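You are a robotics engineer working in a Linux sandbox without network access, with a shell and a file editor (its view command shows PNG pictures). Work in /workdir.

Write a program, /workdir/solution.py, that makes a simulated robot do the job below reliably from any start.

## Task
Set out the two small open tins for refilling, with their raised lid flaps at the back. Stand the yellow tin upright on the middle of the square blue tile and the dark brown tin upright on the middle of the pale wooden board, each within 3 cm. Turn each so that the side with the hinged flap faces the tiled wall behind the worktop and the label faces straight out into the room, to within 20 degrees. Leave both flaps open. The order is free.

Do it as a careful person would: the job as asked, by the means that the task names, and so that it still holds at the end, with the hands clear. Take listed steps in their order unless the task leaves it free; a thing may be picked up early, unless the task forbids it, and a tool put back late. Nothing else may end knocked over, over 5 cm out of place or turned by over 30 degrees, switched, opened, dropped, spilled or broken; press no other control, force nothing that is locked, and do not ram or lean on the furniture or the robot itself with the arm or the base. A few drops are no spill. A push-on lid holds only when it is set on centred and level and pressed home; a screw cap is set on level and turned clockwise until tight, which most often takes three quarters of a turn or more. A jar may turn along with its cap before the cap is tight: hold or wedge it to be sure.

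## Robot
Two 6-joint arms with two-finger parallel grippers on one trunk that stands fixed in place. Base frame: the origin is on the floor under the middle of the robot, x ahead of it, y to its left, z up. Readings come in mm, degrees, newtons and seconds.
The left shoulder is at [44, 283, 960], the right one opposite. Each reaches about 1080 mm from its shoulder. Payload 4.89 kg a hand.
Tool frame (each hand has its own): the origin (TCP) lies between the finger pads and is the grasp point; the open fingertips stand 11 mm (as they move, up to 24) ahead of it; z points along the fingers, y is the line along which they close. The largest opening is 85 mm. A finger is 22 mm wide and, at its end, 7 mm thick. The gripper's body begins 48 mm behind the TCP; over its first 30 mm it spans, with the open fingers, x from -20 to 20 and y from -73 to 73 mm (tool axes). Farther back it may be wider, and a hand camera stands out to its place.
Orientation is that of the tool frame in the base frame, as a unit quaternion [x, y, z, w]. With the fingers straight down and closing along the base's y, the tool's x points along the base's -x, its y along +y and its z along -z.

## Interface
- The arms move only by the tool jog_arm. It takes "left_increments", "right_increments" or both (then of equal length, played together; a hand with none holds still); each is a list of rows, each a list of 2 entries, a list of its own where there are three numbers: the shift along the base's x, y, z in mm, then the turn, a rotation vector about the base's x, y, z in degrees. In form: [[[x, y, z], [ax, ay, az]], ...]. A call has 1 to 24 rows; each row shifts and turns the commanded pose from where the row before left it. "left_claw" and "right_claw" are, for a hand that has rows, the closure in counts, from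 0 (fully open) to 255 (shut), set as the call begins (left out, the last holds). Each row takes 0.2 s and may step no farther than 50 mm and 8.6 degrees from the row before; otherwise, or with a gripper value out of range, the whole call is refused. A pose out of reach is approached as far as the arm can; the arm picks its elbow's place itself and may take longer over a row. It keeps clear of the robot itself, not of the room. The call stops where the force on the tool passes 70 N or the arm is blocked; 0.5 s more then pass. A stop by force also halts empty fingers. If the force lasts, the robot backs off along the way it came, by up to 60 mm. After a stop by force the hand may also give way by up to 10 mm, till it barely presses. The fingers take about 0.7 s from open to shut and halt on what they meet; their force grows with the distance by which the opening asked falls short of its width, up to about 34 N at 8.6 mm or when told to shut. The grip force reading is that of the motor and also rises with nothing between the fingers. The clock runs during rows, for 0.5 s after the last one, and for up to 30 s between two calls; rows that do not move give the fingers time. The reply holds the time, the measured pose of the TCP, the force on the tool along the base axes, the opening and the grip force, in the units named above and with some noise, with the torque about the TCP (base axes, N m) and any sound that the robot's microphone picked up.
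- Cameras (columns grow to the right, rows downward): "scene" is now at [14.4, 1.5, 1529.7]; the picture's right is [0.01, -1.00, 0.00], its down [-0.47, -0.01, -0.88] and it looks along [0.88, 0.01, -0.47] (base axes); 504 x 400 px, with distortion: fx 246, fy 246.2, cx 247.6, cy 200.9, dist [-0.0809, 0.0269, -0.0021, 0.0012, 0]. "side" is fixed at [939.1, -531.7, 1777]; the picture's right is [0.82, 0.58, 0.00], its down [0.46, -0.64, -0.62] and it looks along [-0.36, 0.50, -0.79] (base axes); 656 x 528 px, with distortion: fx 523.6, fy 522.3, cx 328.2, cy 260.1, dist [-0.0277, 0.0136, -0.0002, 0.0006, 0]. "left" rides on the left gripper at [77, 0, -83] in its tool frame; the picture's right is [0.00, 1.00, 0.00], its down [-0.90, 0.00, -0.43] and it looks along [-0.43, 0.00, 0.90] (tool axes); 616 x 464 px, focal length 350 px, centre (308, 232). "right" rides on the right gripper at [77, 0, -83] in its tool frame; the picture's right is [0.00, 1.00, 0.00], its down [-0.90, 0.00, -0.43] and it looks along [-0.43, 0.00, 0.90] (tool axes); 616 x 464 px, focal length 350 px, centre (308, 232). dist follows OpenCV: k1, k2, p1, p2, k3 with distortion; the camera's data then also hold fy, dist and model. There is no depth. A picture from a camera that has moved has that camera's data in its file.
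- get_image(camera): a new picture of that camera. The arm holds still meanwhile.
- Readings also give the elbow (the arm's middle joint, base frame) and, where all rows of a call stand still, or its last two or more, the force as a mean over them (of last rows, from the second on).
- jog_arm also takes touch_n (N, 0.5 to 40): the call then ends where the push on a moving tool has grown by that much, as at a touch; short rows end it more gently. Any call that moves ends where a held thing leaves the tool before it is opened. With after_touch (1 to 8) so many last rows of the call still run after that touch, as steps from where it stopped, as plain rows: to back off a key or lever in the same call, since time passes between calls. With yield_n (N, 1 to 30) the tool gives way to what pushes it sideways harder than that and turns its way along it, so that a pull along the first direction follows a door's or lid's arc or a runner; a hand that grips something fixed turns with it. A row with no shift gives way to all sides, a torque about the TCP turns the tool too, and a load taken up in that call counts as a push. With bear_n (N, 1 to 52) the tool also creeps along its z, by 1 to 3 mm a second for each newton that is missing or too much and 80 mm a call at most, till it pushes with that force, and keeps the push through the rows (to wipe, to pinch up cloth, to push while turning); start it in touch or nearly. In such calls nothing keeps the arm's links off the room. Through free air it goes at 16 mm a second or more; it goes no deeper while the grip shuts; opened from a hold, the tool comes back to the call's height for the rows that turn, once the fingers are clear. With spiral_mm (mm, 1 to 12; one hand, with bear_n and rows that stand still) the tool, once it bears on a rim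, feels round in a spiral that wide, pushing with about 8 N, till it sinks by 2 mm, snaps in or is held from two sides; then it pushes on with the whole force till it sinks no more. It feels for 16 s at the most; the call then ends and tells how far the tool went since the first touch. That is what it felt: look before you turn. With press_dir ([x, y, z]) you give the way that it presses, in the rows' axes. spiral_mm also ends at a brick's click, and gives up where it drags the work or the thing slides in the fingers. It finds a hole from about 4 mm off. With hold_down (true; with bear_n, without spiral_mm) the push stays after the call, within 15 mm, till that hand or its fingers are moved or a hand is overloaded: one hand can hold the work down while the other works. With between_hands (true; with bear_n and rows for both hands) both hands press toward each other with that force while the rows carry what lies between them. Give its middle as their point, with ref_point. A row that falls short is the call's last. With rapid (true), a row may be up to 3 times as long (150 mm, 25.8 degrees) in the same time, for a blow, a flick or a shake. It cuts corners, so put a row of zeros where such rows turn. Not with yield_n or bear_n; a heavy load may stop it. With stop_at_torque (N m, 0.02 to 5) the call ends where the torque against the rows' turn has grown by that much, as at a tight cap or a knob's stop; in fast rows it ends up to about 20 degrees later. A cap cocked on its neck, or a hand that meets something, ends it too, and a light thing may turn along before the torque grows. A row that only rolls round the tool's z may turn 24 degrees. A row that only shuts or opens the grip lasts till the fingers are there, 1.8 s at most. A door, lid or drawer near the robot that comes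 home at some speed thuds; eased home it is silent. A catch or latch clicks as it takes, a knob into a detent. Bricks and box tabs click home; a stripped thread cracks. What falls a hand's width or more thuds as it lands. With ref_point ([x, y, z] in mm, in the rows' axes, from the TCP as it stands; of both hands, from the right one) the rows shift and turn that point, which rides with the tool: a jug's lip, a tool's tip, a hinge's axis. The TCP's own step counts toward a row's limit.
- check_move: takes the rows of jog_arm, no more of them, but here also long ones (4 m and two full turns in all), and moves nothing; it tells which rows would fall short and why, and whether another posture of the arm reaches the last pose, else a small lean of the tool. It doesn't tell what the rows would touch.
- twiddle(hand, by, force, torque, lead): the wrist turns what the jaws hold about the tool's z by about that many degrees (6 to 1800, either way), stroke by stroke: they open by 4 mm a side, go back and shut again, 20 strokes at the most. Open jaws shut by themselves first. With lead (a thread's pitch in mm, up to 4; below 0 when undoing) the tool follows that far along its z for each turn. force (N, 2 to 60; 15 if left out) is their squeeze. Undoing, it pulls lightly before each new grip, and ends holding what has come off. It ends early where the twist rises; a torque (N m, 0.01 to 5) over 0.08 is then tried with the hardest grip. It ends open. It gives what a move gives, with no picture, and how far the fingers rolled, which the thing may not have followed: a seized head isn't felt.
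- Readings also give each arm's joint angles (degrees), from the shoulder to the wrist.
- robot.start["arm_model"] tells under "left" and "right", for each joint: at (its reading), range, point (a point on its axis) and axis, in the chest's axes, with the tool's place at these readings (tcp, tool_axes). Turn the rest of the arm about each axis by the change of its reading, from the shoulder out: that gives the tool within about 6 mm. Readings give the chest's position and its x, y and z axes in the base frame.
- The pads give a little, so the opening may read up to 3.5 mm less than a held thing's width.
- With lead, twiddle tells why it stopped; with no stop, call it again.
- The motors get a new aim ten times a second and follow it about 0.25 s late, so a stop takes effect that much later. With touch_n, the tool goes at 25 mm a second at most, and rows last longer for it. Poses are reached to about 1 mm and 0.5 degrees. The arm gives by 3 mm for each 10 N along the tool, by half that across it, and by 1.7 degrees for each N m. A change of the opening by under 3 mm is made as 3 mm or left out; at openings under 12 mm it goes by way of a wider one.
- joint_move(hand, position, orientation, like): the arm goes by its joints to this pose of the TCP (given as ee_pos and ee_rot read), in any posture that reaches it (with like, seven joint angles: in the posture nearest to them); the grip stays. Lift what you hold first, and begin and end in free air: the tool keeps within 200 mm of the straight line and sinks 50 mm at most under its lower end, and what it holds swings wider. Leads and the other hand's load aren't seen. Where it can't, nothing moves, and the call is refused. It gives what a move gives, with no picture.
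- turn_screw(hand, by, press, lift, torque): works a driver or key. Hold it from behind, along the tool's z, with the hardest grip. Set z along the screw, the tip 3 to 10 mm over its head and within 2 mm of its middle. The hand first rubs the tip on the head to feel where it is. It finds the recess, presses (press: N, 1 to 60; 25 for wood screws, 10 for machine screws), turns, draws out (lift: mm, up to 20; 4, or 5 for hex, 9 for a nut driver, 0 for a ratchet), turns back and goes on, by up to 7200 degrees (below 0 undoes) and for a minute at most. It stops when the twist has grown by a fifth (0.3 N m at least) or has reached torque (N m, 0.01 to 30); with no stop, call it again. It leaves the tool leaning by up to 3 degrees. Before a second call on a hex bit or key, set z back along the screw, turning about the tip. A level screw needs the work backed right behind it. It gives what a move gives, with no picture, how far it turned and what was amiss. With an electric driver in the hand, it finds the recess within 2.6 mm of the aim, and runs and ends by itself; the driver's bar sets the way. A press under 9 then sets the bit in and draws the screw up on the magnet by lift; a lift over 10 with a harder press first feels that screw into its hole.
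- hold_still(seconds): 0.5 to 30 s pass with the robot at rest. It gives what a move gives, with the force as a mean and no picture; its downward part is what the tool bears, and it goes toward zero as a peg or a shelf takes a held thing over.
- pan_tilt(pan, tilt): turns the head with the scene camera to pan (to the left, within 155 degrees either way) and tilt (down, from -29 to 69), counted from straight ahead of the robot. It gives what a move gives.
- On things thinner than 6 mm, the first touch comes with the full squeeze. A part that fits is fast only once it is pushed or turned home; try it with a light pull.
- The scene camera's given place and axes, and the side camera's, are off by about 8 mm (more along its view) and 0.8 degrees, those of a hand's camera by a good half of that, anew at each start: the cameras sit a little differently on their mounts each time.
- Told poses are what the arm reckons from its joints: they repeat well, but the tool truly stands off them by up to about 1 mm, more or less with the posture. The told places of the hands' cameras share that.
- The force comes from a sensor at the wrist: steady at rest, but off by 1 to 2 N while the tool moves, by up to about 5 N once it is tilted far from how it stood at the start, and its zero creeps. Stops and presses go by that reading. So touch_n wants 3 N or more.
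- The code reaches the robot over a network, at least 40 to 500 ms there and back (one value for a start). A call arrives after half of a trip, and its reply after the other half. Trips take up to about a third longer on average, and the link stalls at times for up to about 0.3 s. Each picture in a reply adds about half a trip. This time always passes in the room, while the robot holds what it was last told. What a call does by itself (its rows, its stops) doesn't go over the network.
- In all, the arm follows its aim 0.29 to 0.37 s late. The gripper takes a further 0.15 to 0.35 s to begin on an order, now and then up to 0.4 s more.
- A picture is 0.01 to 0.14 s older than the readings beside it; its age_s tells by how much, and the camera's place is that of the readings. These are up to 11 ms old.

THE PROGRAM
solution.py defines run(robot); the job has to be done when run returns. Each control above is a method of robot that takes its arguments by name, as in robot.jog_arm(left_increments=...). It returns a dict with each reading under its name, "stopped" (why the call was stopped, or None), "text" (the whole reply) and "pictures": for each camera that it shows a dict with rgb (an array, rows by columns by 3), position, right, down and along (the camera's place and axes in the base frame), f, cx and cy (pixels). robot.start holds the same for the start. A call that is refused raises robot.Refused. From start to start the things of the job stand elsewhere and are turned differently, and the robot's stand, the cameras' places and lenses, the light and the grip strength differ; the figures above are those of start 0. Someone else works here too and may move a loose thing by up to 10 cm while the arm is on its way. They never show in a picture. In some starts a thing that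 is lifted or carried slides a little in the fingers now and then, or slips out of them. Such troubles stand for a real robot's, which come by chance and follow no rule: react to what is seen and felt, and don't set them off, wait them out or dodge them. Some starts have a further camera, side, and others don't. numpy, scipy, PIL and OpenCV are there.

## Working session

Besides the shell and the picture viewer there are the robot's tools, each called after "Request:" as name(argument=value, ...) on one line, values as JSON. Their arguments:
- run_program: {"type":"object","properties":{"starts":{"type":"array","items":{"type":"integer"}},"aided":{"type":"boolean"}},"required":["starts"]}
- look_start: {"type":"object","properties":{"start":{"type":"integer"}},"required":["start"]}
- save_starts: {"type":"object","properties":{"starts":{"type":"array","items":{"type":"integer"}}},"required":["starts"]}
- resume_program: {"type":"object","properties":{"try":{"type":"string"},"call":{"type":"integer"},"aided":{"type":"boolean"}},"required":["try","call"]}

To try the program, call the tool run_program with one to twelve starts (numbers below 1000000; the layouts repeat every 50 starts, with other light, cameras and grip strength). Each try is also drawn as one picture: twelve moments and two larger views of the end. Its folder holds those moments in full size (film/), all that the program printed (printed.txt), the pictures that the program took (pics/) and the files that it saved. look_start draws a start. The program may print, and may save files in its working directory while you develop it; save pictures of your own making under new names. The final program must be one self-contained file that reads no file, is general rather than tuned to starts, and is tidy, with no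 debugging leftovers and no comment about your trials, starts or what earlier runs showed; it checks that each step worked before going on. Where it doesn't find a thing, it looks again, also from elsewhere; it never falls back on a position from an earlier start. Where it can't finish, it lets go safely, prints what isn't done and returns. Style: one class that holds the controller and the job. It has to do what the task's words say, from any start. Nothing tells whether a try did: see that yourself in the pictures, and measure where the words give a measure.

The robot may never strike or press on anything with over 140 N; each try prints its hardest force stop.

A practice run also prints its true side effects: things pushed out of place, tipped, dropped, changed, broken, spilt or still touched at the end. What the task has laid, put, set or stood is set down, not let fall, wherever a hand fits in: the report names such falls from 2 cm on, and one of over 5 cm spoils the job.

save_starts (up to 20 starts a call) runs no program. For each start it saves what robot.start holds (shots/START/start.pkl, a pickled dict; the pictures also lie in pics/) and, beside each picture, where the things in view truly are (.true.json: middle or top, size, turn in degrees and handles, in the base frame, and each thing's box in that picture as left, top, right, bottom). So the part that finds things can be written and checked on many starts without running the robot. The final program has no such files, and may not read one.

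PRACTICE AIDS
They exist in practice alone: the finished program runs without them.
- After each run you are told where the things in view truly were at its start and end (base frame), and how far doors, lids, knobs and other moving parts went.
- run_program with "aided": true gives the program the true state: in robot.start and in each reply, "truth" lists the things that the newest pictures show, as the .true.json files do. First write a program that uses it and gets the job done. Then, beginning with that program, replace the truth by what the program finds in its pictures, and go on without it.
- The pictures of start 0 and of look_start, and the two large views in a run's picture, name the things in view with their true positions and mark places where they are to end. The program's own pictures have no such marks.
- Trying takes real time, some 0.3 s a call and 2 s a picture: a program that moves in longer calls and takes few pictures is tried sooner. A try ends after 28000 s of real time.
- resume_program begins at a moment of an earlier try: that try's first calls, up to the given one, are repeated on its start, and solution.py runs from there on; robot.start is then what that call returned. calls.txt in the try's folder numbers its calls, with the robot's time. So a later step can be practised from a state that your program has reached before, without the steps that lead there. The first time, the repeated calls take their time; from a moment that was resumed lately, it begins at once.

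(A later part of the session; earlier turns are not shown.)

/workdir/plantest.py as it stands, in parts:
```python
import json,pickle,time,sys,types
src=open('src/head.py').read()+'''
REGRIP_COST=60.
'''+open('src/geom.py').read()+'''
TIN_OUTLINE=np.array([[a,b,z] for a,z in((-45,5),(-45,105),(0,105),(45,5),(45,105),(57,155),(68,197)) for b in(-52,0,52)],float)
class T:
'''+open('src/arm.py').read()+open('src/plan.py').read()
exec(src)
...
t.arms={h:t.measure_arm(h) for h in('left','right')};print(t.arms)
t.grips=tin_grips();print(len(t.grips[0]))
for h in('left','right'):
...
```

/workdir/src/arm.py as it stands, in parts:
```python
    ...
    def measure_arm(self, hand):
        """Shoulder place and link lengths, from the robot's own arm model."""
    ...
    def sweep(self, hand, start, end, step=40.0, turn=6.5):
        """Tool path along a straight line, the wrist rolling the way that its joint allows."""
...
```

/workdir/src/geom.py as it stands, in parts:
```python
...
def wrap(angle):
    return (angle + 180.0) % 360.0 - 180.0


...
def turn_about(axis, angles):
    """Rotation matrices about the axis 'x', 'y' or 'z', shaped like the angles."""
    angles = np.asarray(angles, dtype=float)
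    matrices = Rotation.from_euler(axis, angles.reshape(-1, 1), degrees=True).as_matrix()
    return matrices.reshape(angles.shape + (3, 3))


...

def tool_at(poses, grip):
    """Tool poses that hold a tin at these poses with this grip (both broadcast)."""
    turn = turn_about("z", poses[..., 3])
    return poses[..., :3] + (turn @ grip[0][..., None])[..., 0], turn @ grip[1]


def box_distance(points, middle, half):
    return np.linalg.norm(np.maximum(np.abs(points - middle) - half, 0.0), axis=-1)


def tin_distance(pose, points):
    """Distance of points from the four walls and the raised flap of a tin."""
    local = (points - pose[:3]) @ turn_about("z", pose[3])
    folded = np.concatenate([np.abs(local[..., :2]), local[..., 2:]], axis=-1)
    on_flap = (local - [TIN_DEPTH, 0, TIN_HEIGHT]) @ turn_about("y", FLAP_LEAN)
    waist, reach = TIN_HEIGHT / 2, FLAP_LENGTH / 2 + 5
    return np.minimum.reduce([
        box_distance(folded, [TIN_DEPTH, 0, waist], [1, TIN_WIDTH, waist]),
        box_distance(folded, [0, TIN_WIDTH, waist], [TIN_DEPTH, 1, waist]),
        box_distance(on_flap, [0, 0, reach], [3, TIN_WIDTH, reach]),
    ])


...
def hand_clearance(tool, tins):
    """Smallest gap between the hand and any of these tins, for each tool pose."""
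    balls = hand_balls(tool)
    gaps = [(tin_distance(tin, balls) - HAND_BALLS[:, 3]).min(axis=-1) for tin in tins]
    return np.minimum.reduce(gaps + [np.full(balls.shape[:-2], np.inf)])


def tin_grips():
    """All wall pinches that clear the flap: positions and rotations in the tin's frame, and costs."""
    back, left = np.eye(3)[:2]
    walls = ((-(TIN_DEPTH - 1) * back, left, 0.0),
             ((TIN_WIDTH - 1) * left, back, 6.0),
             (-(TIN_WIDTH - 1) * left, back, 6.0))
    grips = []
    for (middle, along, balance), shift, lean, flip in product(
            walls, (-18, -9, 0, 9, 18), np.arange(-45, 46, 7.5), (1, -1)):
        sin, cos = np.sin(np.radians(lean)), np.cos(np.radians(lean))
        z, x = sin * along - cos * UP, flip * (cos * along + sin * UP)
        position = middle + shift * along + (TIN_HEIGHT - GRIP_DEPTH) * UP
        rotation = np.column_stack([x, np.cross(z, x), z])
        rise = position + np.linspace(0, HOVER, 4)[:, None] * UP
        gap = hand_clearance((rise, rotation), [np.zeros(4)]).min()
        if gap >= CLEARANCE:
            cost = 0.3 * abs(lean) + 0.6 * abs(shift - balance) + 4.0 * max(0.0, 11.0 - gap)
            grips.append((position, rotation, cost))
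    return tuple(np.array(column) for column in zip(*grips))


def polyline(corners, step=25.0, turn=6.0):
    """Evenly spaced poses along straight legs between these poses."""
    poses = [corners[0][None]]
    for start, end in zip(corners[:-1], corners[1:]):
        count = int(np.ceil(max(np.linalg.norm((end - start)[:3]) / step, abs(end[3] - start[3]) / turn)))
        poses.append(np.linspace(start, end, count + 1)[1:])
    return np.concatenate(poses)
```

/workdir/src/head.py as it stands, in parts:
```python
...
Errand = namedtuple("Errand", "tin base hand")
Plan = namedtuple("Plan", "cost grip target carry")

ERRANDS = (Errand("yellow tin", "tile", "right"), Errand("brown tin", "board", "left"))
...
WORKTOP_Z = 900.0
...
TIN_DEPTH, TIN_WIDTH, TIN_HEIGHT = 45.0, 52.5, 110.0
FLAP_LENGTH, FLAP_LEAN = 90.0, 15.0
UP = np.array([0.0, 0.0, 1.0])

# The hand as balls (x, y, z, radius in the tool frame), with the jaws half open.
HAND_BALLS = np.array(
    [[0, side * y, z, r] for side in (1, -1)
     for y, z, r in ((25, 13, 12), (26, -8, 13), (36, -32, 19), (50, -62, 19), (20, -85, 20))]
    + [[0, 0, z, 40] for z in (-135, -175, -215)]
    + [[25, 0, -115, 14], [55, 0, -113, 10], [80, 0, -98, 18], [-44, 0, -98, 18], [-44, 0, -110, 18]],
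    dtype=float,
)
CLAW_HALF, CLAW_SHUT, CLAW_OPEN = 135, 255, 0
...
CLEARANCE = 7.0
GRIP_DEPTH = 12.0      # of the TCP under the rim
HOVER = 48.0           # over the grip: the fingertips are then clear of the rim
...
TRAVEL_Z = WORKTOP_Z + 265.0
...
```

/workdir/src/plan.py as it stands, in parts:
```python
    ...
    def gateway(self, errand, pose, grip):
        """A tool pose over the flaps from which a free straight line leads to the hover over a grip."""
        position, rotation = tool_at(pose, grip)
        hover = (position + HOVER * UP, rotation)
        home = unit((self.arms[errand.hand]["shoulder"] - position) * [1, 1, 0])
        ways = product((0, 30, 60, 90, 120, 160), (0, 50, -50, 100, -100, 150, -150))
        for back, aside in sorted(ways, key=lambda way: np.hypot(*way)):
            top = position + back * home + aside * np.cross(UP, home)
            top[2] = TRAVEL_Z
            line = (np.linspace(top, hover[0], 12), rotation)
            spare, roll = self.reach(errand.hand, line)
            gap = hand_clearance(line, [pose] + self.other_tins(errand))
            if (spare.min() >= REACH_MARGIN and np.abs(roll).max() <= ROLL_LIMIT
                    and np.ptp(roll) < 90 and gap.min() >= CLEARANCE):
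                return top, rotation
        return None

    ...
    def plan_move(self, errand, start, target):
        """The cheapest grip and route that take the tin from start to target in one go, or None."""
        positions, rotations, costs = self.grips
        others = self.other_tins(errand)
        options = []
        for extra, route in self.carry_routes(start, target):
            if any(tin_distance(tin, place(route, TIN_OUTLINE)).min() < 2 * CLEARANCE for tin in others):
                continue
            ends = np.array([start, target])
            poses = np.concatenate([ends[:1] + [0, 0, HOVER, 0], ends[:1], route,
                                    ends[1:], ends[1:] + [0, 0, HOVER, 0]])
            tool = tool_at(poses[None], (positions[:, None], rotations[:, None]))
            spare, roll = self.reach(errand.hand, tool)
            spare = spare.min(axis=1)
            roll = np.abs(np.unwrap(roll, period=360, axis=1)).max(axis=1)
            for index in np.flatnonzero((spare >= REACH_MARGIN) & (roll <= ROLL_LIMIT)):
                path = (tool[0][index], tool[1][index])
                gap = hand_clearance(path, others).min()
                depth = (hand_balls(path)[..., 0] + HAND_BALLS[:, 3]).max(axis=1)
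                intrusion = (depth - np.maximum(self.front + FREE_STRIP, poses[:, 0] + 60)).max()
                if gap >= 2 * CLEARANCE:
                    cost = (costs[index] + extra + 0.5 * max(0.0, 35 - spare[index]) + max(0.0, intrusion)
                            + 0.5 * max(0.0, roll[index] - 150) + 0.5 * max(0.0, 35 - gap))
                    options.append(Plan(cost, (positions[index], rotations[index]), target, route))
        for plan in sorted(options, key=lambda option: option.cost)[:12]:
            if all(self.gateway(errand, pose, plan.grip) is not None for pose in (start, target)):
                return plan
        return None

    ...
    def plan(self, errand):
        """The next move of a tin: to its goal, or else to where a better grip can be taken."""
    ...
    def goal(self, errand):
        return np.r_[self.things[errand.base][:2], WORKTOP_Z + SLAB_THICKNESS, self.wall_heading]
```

```bash
cd /workdir; python3 - <<'E'
import re
h=open('src/head.py').read()
h=h.replace('Plan = namedtuple("Plan", "cost grip target carry")','Grip = namedtuple("Grip", "position rotation out")\nPlan = namedtuple("Plan", "cost grip target route")')
h=h.replace('''UP = np.array([0.0, 0.0, 1.0])
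''','''UP = np.array([0.0, 0.0, 1.0])
HINGE = np.array([TIN_DEPTH + 2, 0.0, TIN_HEIGHT + 1])
FLAP_UP = np.array([np.sin(np.radians(FLAP_LEAN)), 0.0, np.cos(np.radians(FLAP_LEAN))])
TIN_OUTLINE = np.array(
    [np.array([x, y, z]) for x in (-TIN_DEPTH, 0, TIN_DEPTH) for y in (-TIN_WIDTH, 0, TIN_WIDTH)
     for z in (0, TIN_HEIGHT)]
    + [HINGE + FLAP_LENGTH * FLAP_UP + [0, y, 0] for y in (-TIN_WIDTH, 0, TIN_WIDTH)]
)
''')
h+='REGRIP_COST = 50.0\n'
open('src/head.py','w').write(h)
g=open('src/geom.py').read()
a=g.index('def tool_at');b=g.index('def box_distance')
g=g[:a]+'''def tool_at(poses, grip, raised=0.0):
    """Tool poses for a grip on a tin at these poses (all broadcast), drawn out by so much."""
    turn = turn_about("z", poses[..., 3])
    local = grip.position + np.asarray(raised)[..., None] * grip.out
    return poses[..., :3] + (turn @ local[..., None])[..., 0], turn @ grip.rotation


'''+g[b:]
g=g.replace('(local - [TIN_DEPTH, 0, TIN_HEIGHT])','(local - HINGE)')
a=g.index('def tin_grips');b=g.index('def polyline')
g=g[:a]+'''def tin_grips():
    """Every pinch at which the hand clears the tin, stacked in one Grip, and their costs.

    The flap is pinched only as a last resort: it brings a far tin within reach
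    when it hides the walls from the hand.
    """
    back, left = np.eye(3)[:2]
    rim = TIN_HEIGHT * UP
    near = (0, 9, -9, 18, -18)
    edges = (
        (rim - (TIN_DEPTH - 1) * back, left, UP, near, 0.0),
        (rim + (TIN_WIDTH - 1) * left + 6 * back, back, UP, near, 1.0),
        (rim - (TIN_WIDTH - 1) * left + 6 * back, back, UP, near, 1.0),
        (HINGE + FLAP_LENGTH * FLAP_UP, left, FLAP_UP, (32, -32), 45.0),
    )
    grips, costs = [], []
    for middle, along, out, shifts, cost in edges:
        for shift, lean, flip in product(shifts, np.arange(-45, 46, 7.5), (1, -1)):
            sin, cos = np.sin(np.radians(lean)), np.cos(np.radians(lean))
            z, x = sin * along - cos * out, flip * (cos * along + sin * out)
            grip = Grip(middle + shift * along - GRIP_DEPTH * out, np.column_stack([x, np.cross(z, x), z]), out)
            way_in = tool_at(np.zeros(4), grip, np.linspace(0, HOVER, 4))
            gap = hand_clearance(way_in, [np.zeros(4)]).min()
            if gap >= CLEARANCE:
                grips.append(grip)
                costs.append(cost + 0.3 * abs(lean) + 0.6 * abs(shift) + 4.0 * max(0.0, 10.0 - gap))
    return Grip(*(np.array(column) for column in zip(*grips))), np.array(costs)


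'''+g[b:]
open('src/geom.py','w').write(g)
p=open('src/plan.py').read()
p=p.replace('''        position, rotation = tool_at(pose, grip)
        hover = (position + HOVER * UP, rotation)
''','''        position, rotation = tool_at(pose, grip, HOVER)
''').replace('np.linspace(top, hover[0], 12)','np.linspace(top, position, 12)')
p=p.replace('''        positions, rotations, costs = self.grips
''','''        grips = Grip(*(column[:, None] for column in self.grips))
''')
p=p.replace('''            ends = np.array([start, target])
            poses = np.concatenate([ends[:1] + [0, 0, HOVER, 0], ends[:1], route,
                                    ends[1:], ends[1:] + [0, 0, HOVER, 0]])
            tool = tool_at(poses[None], (positions[:, None], rotations[:, None]))
''','''            poses = np.vstack([start, route, target])
            tool = tool_at(poses, grips, np.r_[HOVER, np.zeros(len(route)), HOVER])
''').replace('costs[index]','self.grip_costs[index]').replace('(positions[index], rotations[index])','Grip(*(column[index] for column in self.grips))')
open('src/plan.py','w').write(p)
t=open('plantest.py').read()
t=t.replace("REGRIP_COST=60.\n","").replace("TIN_OUTLINE=np","XX=np").replace("t.grips=tin_grips()","t.grips,t.grip_costs=tin_grips()")
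open('plantest.py','w').write(t)
E
python3 plantest.py | grep -E "^(3|9|10|12|18|22|24|25|26) |NO|^[0-9]+$"
```

```text
224Traceback (most recent call last):
  File "/workdir/plantest.py", line 30, in <module>
    print(i,t.front,e.tin,t.things[e.tin],'->',p.target.round(),'cost %.0f'%p.cost,desc(p.grip),len(p.carry),'%.1fs'%dt)
                                                                                                    ^^^^^^^
AttributeError: 'Plan' object has no attribute 'carry'
```

```bash
cd /workdir; sed -i 's/p.carry/p.route/' plantest.py; python3 plantest.py | grep -E "^(3|9|10|12|18|22|24|25|26) |NO|^[0-9]+$"
```

```text
224
3 635.0 yellow tin [ 909. -391.  900. -174.] -> [ 751. -205.  912.  -60.] cost 70 p[ 67. -32.] lean -15 camx [-0. -1.] 20 0.8s
3 635.0 yellow tin [ 751. -205.  912.  -60.] -> [ 751. -205.  912.    0.] cost 3 p[-44.   0.] lean 0 camx [-0. -1.] 11 0.0s
3 635.0 brown tin [752. 276. 900. 112.] -> [810.  20. 912.   0.] cost 10 p[-44.   0.] lean 0 camx [0. 1.] 23 0.0s
9 685.0 yellow tin [ 897. -455.  900.  175.] -> [ 778. -245.  912.  110.] cost 67 p[67. 32.] lean -15 camx [0. 1.] 12 0.9s
9 685.0 yellow tin [ 778. -245.  912.  110.] -> [ 778. -245.  912.    0.] cost 6 p[-44.   0.] lean 0 camx [0. 1.] 20 0.0s
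9 685.0 brown tin [745. 215. 900. -15.] -> [860. -30. 912.   0.] cost 12 p[ 6. 52.] lean 23 camx [-0.9 -0. ] 17 0.0s
10 685 yellow tin [ 899. -453.  900. -158.] -> [ 920. -276.  912.    0.] cost 55 p[-44.   0.] lean 45 camx [-0.  -0.7] 36 0.9s
10 685 brown tin [ 750.  322.  900. -125.] -> [860.  20. 912.   0.] cost 17 p[ 6. 52.] lean 15 camx [-1. -0.] 28 0.0s
12 635.0 yellow tin [ 864. -418.  900. -175.] -> [ 732. -238.  912.    0.] cost 66 p[  6. -52.] lean 8 camx [-1. -0.] 31 1.2s
12 635.0 brown tin [727. 311. 900. -42.] -> [810. -30. 912.   0.] cost 9 p[-44.   0.] lean -8 camx [0. 1.] 20 0.0s
18 635.0 yellow tin [ 911. -242.  900. -176.] -> [ 727. -213.  912.  -60.] cost 70 p[ 67. -32.] lean -15 camx [-0. -1.] 21 0.3s
18 635.0 yellow tin [ 727. -213.  912.  -60.] -> [ 727. -213.  912.    0.] cost 3 p[-44.   0.] lean 0 camx [-0. -1.] 11 0.0s
18 635.0 brown tin [689. 325. 900. -16.] -> [810.  20. 912.   0.] cost 5 p[-44.   0.] lean 0 camx [0. 1.] 20 0.0s
22 685 yellow tin [ 969. -372.  900. -169.] -> [ 800. -259.  912. -110.] cost 67 p[67. 32.] lean -15 camx [-0. -1.] 11 0.2s
22 685 yellow tin [ 800. -259.  912. -110.] -> [ 800. -259.  912.    0.] cost 6 p[-44.   0.] lean 0 camx [-0. -1.] 20 0.0s
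22 685 brown tin [778. 397. 900. -22.] -> [806.  44. 912.   0.] cost 1 p[-44.   0.] lean 0 camx [0. 1.] 16 0.0s
24 685 yellow tin [ 983. -384.  900. -143.] -> [ 860. -210.  912. -110.] cost 68 p[ 67. -32.] lean -15 camx [-0. -1.] 10 0.4s
24 685 yellow tin [ 860. -210.  912. -110.] -> [ 860. -210.  912.    0.] cost 9 p[  6. -52.] lean 8 camx [-1. -0.] 20 0.0s
24 685 brown tin [ 799.  377.  900. -109.] -> [824.  10. 912.   0.] cost 12 p[-44.   0.] lean -8 camx [-0. -1.] 21 0.0s
25 685.0 yellow tin [ 838. -417.  900. -170.] -> [ 820. -382.  900.    0.] cost 51 p[  6. -52.] lean 8 camx [-1. -0.] 30 0.8s
25 685.0 yellow tin [ 820. -382.  900.    0.] -> [ 986. -185.  912.    0.] cost 14 p[  6. -52.] lean 30 camx [-0.9 -0. ] 16 0.0s
25 685.0 brown tin [761. 337. 900. 165.] -> [860.  20. 912.   0.] cost 19 p[-44.   0.] lean -23 camx [0.  0.9] 34 0.0s
26 685 yellow tin [ 748. -375.  900.  156.] -> [ 968. -241.  912.    0.] cost 41 p[ 15. -52.] lean 23 camx [-0.9 -0. ] 37 0.0s
26 685 brown tin [ 733.  372.  900. -177.] -> [833.  28. 912.   0.] cost 15 p[-44.   0.] lean -8 camx [-0. -1.] 36 0.0s
```

```bash
cd /workdir; cat > src/ctrl.py <<'E'


class TinSetter:
    """The controller and the job."""

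    def __init__(self, robot):
        self.robot = robot
        self.state = robot.start
        self.arms = {hand: self.measure_arm(hand) for hand in ("left", "right")}
        self.grips, self.grip_costs = tin_grips()
        self.things = {}
        self.front = None
        self.wall_heading = 0.0

    # ------------------------------------------------------------ motion

    def tool(self, hand):
        return (np.array(self.state[hand + "_ee_pos"], dtype=float),
                Rotation.from_quat(self.state[hand + "_ee_rot"]).as_matrix())

    def follow(self, hand, path, **options):
        """Run through the poses of a path after its first one; False if a call was stopped."""
        for first in range(1, len(path[0]), 24):
            now = self.tool(hand)
            positions = np.vstack([now[0], path[0][first:first + 24]])
            rotations = Rotation.from_matrix(np.vstack([now[1][None], path[1][first:first + 24]]))
            shifts = np.diff(positions, axis=0)
            turns = (rotations[1:] * rotations[:-1].inv()).as_rotvec(degrees=True)
            shifts *= 49.0 / np.maximum(np.linalg.norm(shifts, axis=1, keepdims=True), 49.0)
            turns *= 8.5 / np.maximum(np.linalg.norm(turns, axis=1, keepdims=True), 8.5)
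            rows = np.stack([shifts, turns], axis=1).tolist()
            self.state = self.robot.jog_arm(**{hand + "_increments": rows}, **options)
            if self.state["stopped"]:
                return False
        return True

    def move(self, hand, end, step=40.0, **options):
        return self.follow(hand, self.sweep(hand, self.tool(hand), end, step), **options)

    def set_jaws(self, hand, claw):
        still = [[[0.0, 0.0, 0.0], [0.0, 0.0, 0.0]]] * 3
        self.state = self.robot.jog_arm(**{hand + "_increments": still, hand + "_claw": claw})

    def load(self, hand):
        """Downward force on the tool at rest."""
        self.state = self.robot.hold_still(seconds=0.6)
        return -self.state[hand + "_mean force"][2]

    def lookout(self, hand):
        """Where a hand waits: high before the worktop, out of the head camera's way."""
        position = np.array([580.0, 250.0 if hand == "left" else -280.0, WORKTOP_Z + 390])
        return position, turn_about("y", 160.0)

    def go_to_lookout(self, hand):
        return self.move(hand, self.lookout(hand), **{hand + "_claw": CLAW_OPEN})
E
cat > src/dev_aided.py <<'E'

    def picture(self, cam, tag):
        r=self.robot.get_image(camera=cam);p=dict(r['pictures'][cam]);p['cam']=cam;p['tag']=tag;p['truth']=r.get('truth')
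        p['read']={k:v for k,v in self.state.items() if k not in('pictures','truth','arm_model')}
        LOG.append(p)
        tins=[x for x in p['truth'] if x['name']=='kitchen caddy']
        P=lambda x,o:np.array([x['centre'][0],x['centre'][1],x['foot_top_z'][0],wrap(x['yaw']+o)])
        for x in p['truth']:
            if x['name']=='tile trivet': self.things['tile']=P(x,0)
            if x['name']=='floured board': self.things['board']=P(x,0)
            if 'lamp' in x['name']: self.front=x['centre'][0]+26
            if 'lever' in x['name']: self.front=x['centre'][0]-278
            if x['name']=='kitchen caddy':
                n='brown tin' if (x['centre'][1]==max(t['centre'][1] for t in tins) if len(tins)>1 else x['centre'][1]>-100) else 'yellow tin'
                self.things[n]=P(x,90); self.tilts[n]=x['tilt']
        print('   ',tag,cam,'t=%.1f'%r['clock'],{k:v.tolist() for k,v in self.things.items()},self.tilts)

    def show(self,h,tag):
        s=self.state
        print(tag,'t',s['clock'],'stop',s['stopped'],s[h+'_ee_pos'],'F',s[h+'_wrist_force'],s.get(h+'_mean force'),'T',s[h+'_torque'],'w',s[h+'_grip_width'],s[h+'_grasp_force'],'j6',s[h+'_joint angles'][6],[ (k,v) for k,v in s.items() if 'sound' in k or 'hear' in k])

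    def job(self):
        self.tilts={}
        for h in('left','right'): self.go_to_lookout(h)
        self.state=self.robot.pan_tilt(pan=0,tilt=36)
        for c in('left','right','scene'): self.picture(c,'survey')
        if self.front is None: self.front=685
        for e in ERRANDS:
            h=e.hand
            for k in range(5):
                st=self.things[e.tin].copy();g=self.goal(e)
                if np.hypot(*(st-g)[:2])<12 and abs(wrap(st[3]-g[3]))<7: break
                p=self.plan(e);print('PLAN',e.tin,st,p.target,p.cost,p.grip.position)
                self.move(h,self.gateway(e,st,p.grip),**{h+'_claw':CLAW_HALF});self.show(h,'gate')
                self.picture(h,'gate')
                if np.linalg.norm(self.things[e.tin]-st)<8:
                    self.move(h,tool_at(st,p.grip,HOVER),25);self.show(h,'hover')
                    self.picture(h,'hover');self.picture('scene','hover')
                if np.linalg.norm(self.things[e.tin]-st)<8:
                    self.move(h,tool_at(st,p.grip),10,touch_n=5);self.show(h,'down')
                    self.load(h);self.show(h,'tare')
                    self.set_jaws(h,CLAW_SHUT);self.show(h,'shut')
                    self.picture(h,'shut')
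                    self.move(h,tool_at(p.route[0],p.grip),12);self.show(h,'lift')
                    self.load(h);self.show(h,'weigh')
                    self.picture(h,'lifted')
                    ok=self.follow(h,tool_at(p.route,p.grip));self.show(h,'carried')
                    self.load(h);self.show(h,'weigh')
                    for c in('left','right','scene'): self.picture(c,'carried')
                    if ok:
                        self.move(h,tool_at(p.target-[0,0,8,0],p.grip),5,touch_n=4);self.show(h,'lowered')
                        print('   expected z',tool_at(p.target,p.grip)[0])
                    self.set_jaws(h,CLAW_HALF);self.show(h,'open')
                    now=self.tool(h)
                    end=p.target if ok else None
                    self.move(h,tool_at(p.target,p.grip,HOVER) if ok else (now[0]+HOVER*UP,now[1]),15);self.show(h,'up')
                    self.picture(h,'released')
                    self.move(h,self.gateway(e,p.target,p.grip) if ok else (np.r_[now[0][:2],TRAVEL_Z],now[1]),30)
                else:
                    print('MOVED');self.move(h,self.gateway(e,st,p.grip),30)
                self.go_to_lookout(h)
                for c in('left','right','scene'): self.picture(c,'survey')

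LOG=[]
def run(robot):
    import pickle
    try: TinSetter(robot).job()
    finally: pickle.dump(LOG,open('log.pkl','wb'))
E
cat src/head.py src/geom.py src/ctrl.py src/arm.py src/plan.py src/dev_aided.py > solution.py; python3 -c "import solution"
```

```text
(no output)
```

Request:
run_program(starts=[0,22,6], aided=true)

```text
start 0: the program crashed; ended at 5 s after 4 calls; force stops 0; side effects: none; picture: runs/004_start0/film.png
truly, at the start (base frame, mm): kitchen caddy middle [752.0, 382.0, 955.0], turned -74.0 degrees; floured board middle [751.0, 70.0, 906.0], turned -11.0 degrees; kitchen caddy middle [734.0, -373.0, 955.0], turned 127.0 degrees; tile trivet middle [901.0, -153.0, 906.0], turned -6.0 degrees; kitchen caddy lid middle [686.0, -409.0, 1056.0], turned to 105.0 degrees (shut 0.0, open 105.0); kitchen caddy lid middle [809.0, 398.0, 1056.0], turned to 105.0 degrees (shut 0.0, open 105.0); capsule coffee machine brew lever middle [913.0, 311.0, 1123.0], turned to -24.0 degrees (shut -24.0, open 24.0); gas cooker oven lamp button middle [609.0, -555.0, 822.0], slid to -0.0 (shut 0.0, open 4.0); capsule coffee machine power button middle [921.0, 377.0, 1128.0], slid to -0.0 (shut 0.0, open 4.0)
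truly, at the end (base frame, mm): kitchen caddy middle [752.0, 382.0, 955.0], turned -74.0 degrees; floured board middle [751.0, 70.0, 906.0], turned -11.0 degrees; kitchen caddy middle [734.0, -373.0, 955.0], turned 127.0 degrees; tile trivet middle [901.0, -153.0, 906.0], turned -6.0 degrees; kitchen caddy lid middle [686.0, -409.0, 1056.0], turned to 105.0 degrees (shut 0.0, open 105.0); kitchen caddy lid middle [809.0, 398.0, 1056.0], turned to 105.0 degrees (shut 0.0, open 105.0); capsule coffee machine brew lever middle [913.0, 311.0, 1123.0], turned to -24.0 degrees (shut -24.0, open 24.0); capsule coffee machine power button middle [921.0, 377.0, 1128.0], slid to -0.0 (shut 0.0, open 4.0); capsule coffee machine lid middle [991.0, 345.0, 1187.0], turned to -0.0 degrees (shut 0.0, open 80.0)
truly, parts that move: kitchen caddy lid turns from 0 (shut) to 105 (open) degrees: 105 at the start, 105 to 105 on the way, 105 at the end; kitchen caddy lid turns from 0 (shut) to 105 (open) degrees: 105 at the start, 105 to 105 on the way, 105 at the end; capsule coffee machine brew lever turns from -24 (shut) to 24 (open) degrees: -24 at the start, -24 to -24 on the way, -24 at the end; gas cooker oven lamp button slides from 0 (shut) to 4 (open) mm: -0 at the start, -0 to -0 on the way, -0 at the end; capsule coffee machine power button slides from 0 (shut) to 4 (open) mm: -0 at the start, -0 to -0 on the way, -0 at the end; capsule coffee machine lid turns from 0 (shut) to 80 (open) degrees: -0 at the start, -0 to -0 on the way, -0 at the end
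Traceback (most recent call last):
  File "solution.py", line 417, in run
    try: TinSetter(robot).job()
         ~~~~~~~~~~~~~~~~~~~~^^
  File "solution.py", line 376, in job
    for c in('left','right','scene'): self.picture(c,'survey')
                                      ~~~~~~~~~~~~^^^^^^^^^^^^
  File "solution.py", line 366, in picture
    print('   ',tag,cam,'t=%.1f'%r['clock'],{k:v.tolist() for k,v in self.things.items()},self.tilts)
                                 ~^^^^^^^^^
KeyError: 'clock'

start 22: the program crashed; ended at 5 s after 4 calls; force stops 0; side effects: none; picture: runs/004_start22/film.png
truly, at the start (base frame, mm): kitchen caddy middle [778.0, 397.0, 955.0], turned -112.0 degrees; floured board middle [806.0, 44.0, 906.0], turned -58.0 degrees; kitchen caddy middle [969.0, -372.0, 955.0], turned 101.0 degrees; tile trivet middle [800.0, -259.0, 906.0], turned 100.0 degrees
truly, at the end (base frame, mm): kitchen caddy middle [778.0, 397.0, 955.0], turned -112.0 degrees; floured board middle [806.0, 44.0, 906.0], turned -58.0 degrees; kitchen caddy middle [969.0, -372.0, 955.0], turned 101.0 degrees; tile trivet middle [800.0, -259.0, 906.0], turned 100.0 degrees; kitchen caddy lid middle [833.0, 374.0, 1056.0], turned to 105.0 degrees (shut 0.0, open 105.0); kitchen caddy lid middle [911.0, -384.0, 1056.0], turned to 105.0 degrees (shut 0.0, open 105.0); capsule coffee machine brew lever middle [963.0, 311.0, 1123.0], turned to -24.0 degrees (shut -24.0, open 24.0); capsule coffee machine power button middle [971.0, 377.0, 1128.0], slid to -0.0 (shut 0.0, open 4.0)
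truly, parts that move: kitchen caddy lid turns from 0 (shut) to 105 (open) degrees: 105 at the start, 105 to 105 on the way, 105 at the end; capsule coffee machine brew lever turns from -24 (shut) to 24 (open) degrees: -24 at the start, -24 to -24 on the way, -24 at the end; capsule coffee machine power button slides from 0 (shut) to 4 (open) mm: -0 at the start, -0 to -0 on the way, -0 at the end; kitchen caddy lid turns from 0 (shut) to 105 (open) degrees: 105 at the start, 105 to 105 on the way, 105 at the end; kitchen caddy lid turns from 0 (shut) to 105 (open) degrees: 105 at the start, 105 to 105 on the way, 105 at the end
Traceback (most recent call last):
  File "solution.py", line 417, in run
    try: TinSetter(robot).job()
         ~~~~~~~~~~~~~~~~~~~~^^
  File "solution.py", line 376, in job
    for c in('left','right','scene'): self.picture(c,'survey')
                                      ~~~~~~~~~~~~^^^^^^^^^^^^
  File "solution.py", line 366, in picture
    print('   ',tag,cam,'t=%.1f'%r['clock'],{k:v.tolist() for k,v in self.things.items()},self.tilts)
                                 ~^^^^^^^^^
KeyError: 'clock'

start 6: the program crashed; ended at 5 s after 4 calls; force stops 0; side effects: none; picture: runs/004_start6/film.png
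truly, at the start (base frame, mm): kitchen caddy middle [768.0, 343.0, 955.0], turned 84.0 degrees; floured board middle [860.0, 20.0, 906.0], turned 180.0 degrees; kitchen caddy middle [784.0, -438.0, 955.0], turned -78.0 degrees; tile trivet middle [996.0, -282.0, 906.0], turned 115.0 degrees; kitchen caddy lid middle [709.0, 349.0, 1056.0], turned to 105.0 degrees (shut 0.0, open 105.0); kitchen caddy lid middle [842.0, -426.0, 1056.0], turned to 105.0 degrees (shut 0.0, open 105.0)
truly, at the end (base frame, mm): kitchen caddy middle [768.0, 343.0, 955.0], turned 84.0 degrees; floured board middle [860.0, 20.0, 906.0], turned 180.0 degrees; kitchen caddy middle [784.0, -438.0, 955.0], turned -78.0 degrees; tile trivet middle [996.0, -282.0, 906.0], turned 115.0 degrees; kitchen caddy lid middle [709.0, 349.0, 1056.0], turned to 105.0 degrees (shut 0.0, open 105.0); kitchen caddy lid middle [842.0, -426.0, 1056.0], turned to 105.0 degrees (shut 0.0, open 105.0); capsule coffee machine brew lever middle [963.0, 311.0, 1123.0], turned to -24.0 degrees (shut -24.0, open 24.0); capsule coffee machine power button middle [971.0, 377.0, 1128.0], slid to -0.0 (shut 0.0, open 4.0)
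truly, parts that move: kitchen caddy lid turns from 0 (shut) to 105 (open) degrees: 105 at the start, 105 to 105 on the way, 105 at the end; kitchen caddy lid turns from 0 (shut) to 105 (open) degrees: 105 at the start, 105 to 105 on the way, 105 at the end; capsule coffee machine brew lever turns from -24 (shut) to 24 (open) degrees: -24 at the start, -24 to -24 on the way, -24 at the end; capsule coffee machine power button slides from 0 (shut) to 4 (open) mm: -0 at the start, -0 to -0 on the way, -0 at the end
Traceback (most recent call last):
  File "solution.py", line 417, in run
    try: TinSetter(robot).job()
         ~~~~~~~~~~~~~~~~~~~~^^
  File "solution.py", line 376, in job
    for c in('left','right','scene'): self.picture(c,'survey')
                                      ~~~~~~~~~~~~^^^^^^^^^^^^
  File "solution.py", line 366, in picture
    print('   ',tag,cam,'t=%.1f'%r['clock'],{k:v.tolist() for k,v in self.things.items()},self.tilts)
                                 ~^^^^^^^^^
KeyError: 'clock'
```

```bash
cd /workdir; sed -i "s/'t=%.1f'%r\['clock'\],//" src/dev_aided.py; cat src/head.py src/geom.py src/ctrl.py src/arm.py src/plan.py src/dev_aided.py > solution.py; python3 -c "import solution"
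```

```text
(no output)
```

Request:
run_program(starts=[22], aided=true)

```text
start 22: the program ran to its end; ended at 148 s after 134 calls; force stops 0; side effects: none; picture: runs/005_start22/film.png
truly, at the start (base frame, mm): kitchen caddy middle [778.0, 397.0, 955.0], turned -112.0 degrees; floured board middle [806.0, 44.0, 906.0], turned -58.0 degrees; kitchen caddy middle [969.0, -372.0, 955.0], turned 101.0 degrees; tile trivet middle [800.0, -259.0, 906.0], turned 100.0 degrees
truly, at the end (base frame, mm): kitchen caddy middle [810.0, 31.0, 967.0], turned -90.0 degrees; floured board middle [811.0, 31.0, 906.0], turned -60.0 degrees; kitchen caddy middle [800.0, -259.0, 967.0], turned -90.0 degrees; tile trivet middle [800.0, -259.0, 906.0], turned 100.0 degrees; kitchen caddy lid middle [858.0, -259.0, 1068.0], turned to 103.4 degrees (shut 0.0, open 105.0); capsule coffee machine brew lever middle [963.0, 311.0, 1123.0], turned to -24.0 degrees (shut -24.0, open 24.0); kitchen caddy lid middle [868.0, 31.0, 1068.0], turned to 102.5 degrees (shut 0.0, open 105.0); capsule coffee machine power button middle [971.0, 377.0, 1128.0], slid to -0.0 (shut 0.0, open 4.0)
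truly, parts that move: kitchen caddy lid turns from 0 (shut) to 105 (open) degrees: 105 at the start, 105 to 105 on the way, 105 at the end; capsule coffee machine brew lever turns from -24 (shut) to 24 (open) degrees: -24 at the start, -24 to -24 on the way, -24 at the end; capsule coffee machine power button slides from 0 (shut) to 4 (open) mm: -0 at the start, -0 to -0 on the way, -0 at the end; kitchen caddy lid turns from 0 (shut) to 105 (open) degrees: 105 at the start, 105 to 105 on the way, 105 at the end; kitchen caddy lid turns from 0 (shut) to 105 (open) degrees: 105 at the start, 105 to 105 on the way, 105 at the end; kitchen caddy lid turns from 0 (shut) to 105 (open) degrees: 105 at the start, 105 to 105 on the way, 105 at the end; gas cooker large ring knob turns from 0 (shut) to 160 (open) degrees: -0 at the start, -0 to -0 on the way, -0 at the end; kitchen caddy lid turns from 0 (shut) to 105 (open) degrees: 105 at the start, 105 to 105 on the way, 105 at the end
    lifted left {'brown tin': [776.0, 227.0, 933.0, 35.0], 'board': [811.0, 31.0, 900.0, -60.0], 'yellow tin': [800.0, -259.0, 912.0, 0.0], 'tile': [800.0, -259.0, 900.0, 100.0]} {'brown tin': 0, 'yellow tin': 0}
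carried t 135.6 stop None [766.6, 30.9, 1031.5] F [-0.4, 0.4, -1.6] None T [-0.06, 0.05, -0.01] w 2.9 22.7 j6 -70.5 []
weigh t 136.8 stop None [766.6, 30.9, 1031.8] F [-0.8, 0.4, -2.0] [-0.72, 0.39, -1.85] T [-0.06, 0.0, 0.0] w 2.9 22.6 j6 -70.5 []
    carried left {'brown tin': [810.0, 31.0, 932.0, 0.0], 'board': [811.0, 31.0, 900.0, -60.0], 'yellow tin': [800.0, -259.0, 912.0, 0.0], 'tile': [800.0, -259.0, 900.0, 100.0]} {'brown tin': 1, 'yellow tin': 0}
    carried right {'brown tin': [810.0, 31.0, 932.0, 0.0], 'board': [811.0, 31.0, 900.0, -60.0], 'yellow tin': [800.0, -259.0, 912.0, 0.0], 'tile': [800.0, -259.0, 900.0, 100.0]} {'brown tin': 1, 'yellow tin': 0}
    carried scene {'brown tin': [810.0, 31.0, 932.0, 0.0], 'board': [811.0, 31.0, 900.0, -60.0], 'yellow tin': [800.0, -259.0, 912.0, 0.0], 'tile': [800.0, -259.0, 900.0, 100.0]} {'brown tin': 1, 'yellow tin': 0}
lowered t 139.2 stop stopped in row 6 (left hand): the force on the tool changed by as much as was asked; the commanded pose now lies on the row's line, as far along as the tool got [767.1, 31.0, 1010.8] F [-0.6, -0.3, -0.5] None T [0.04, -0.07, -0.01] w 2.9 22.4 j6 -70.6 []
   expected z [ 767.   31. 1010.]
open t 141.2 stop None [767.1, 31.1, 1010.9] F [-0.5, -0.4, 0.8] [-0.67, -0.35, 0.55] T [0.05, -0.08, 0.0] w 40.0 0.1 j6 -70.6 []
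up t 142.7 stop None [767.2, 31.2, 1057.5] F [-0.2, 0.3, 0.1] None T [-0.06, -0.02, 0.0] w 40.0 0.1 j6 -71.1 []
    released left {'brown tin': [810.0, 31.0, 912.0, 0.0], 'board': [811.0, 31.0, 900.0, -60.0], 'yellow tin': [800.0, -259.0, 912.0, 0.0], 'tile': [800.0, -259.0, 900.0, 100.0]} {'brown tin': 0, 'yellow tin': 0}
    survey left {'brown tin': [810.0, 31.0, 912.0, 0.0], 'board': [811.0, 31.0, 900.0, -60.0], 'yellow tin': [800.0, -259.0, 912.0, 0.0], 'tile': [800.0, -259.0, 900.0, 100.0]} {'brown tin': 0, 'yellow tin': 0}
    survey right {'brown tin': [810.0, 31.0, 912.0, 0.0], 'board': [811.0, 31.0, 900.0, -60.0], 'yellow tin': [800.0, -259.0, 912.0, 0.0], 'tile': [800.0, -259.0, 900.0, 100.0]} {'brown tin': 0, 'yellow tin': 0}
    survey scene {'brown tin': [810.0, 31.0, 912.0, 0.0], 'board': [811.0, 31.0, 900.0, -60.0], 'yellow tin': [800.0, -259.0, 912.0, 0.0], 'tile': [800.0, -259.0, 900.0, 100.0]} {'brown tin': 0, 'yellow tin': 0}
```

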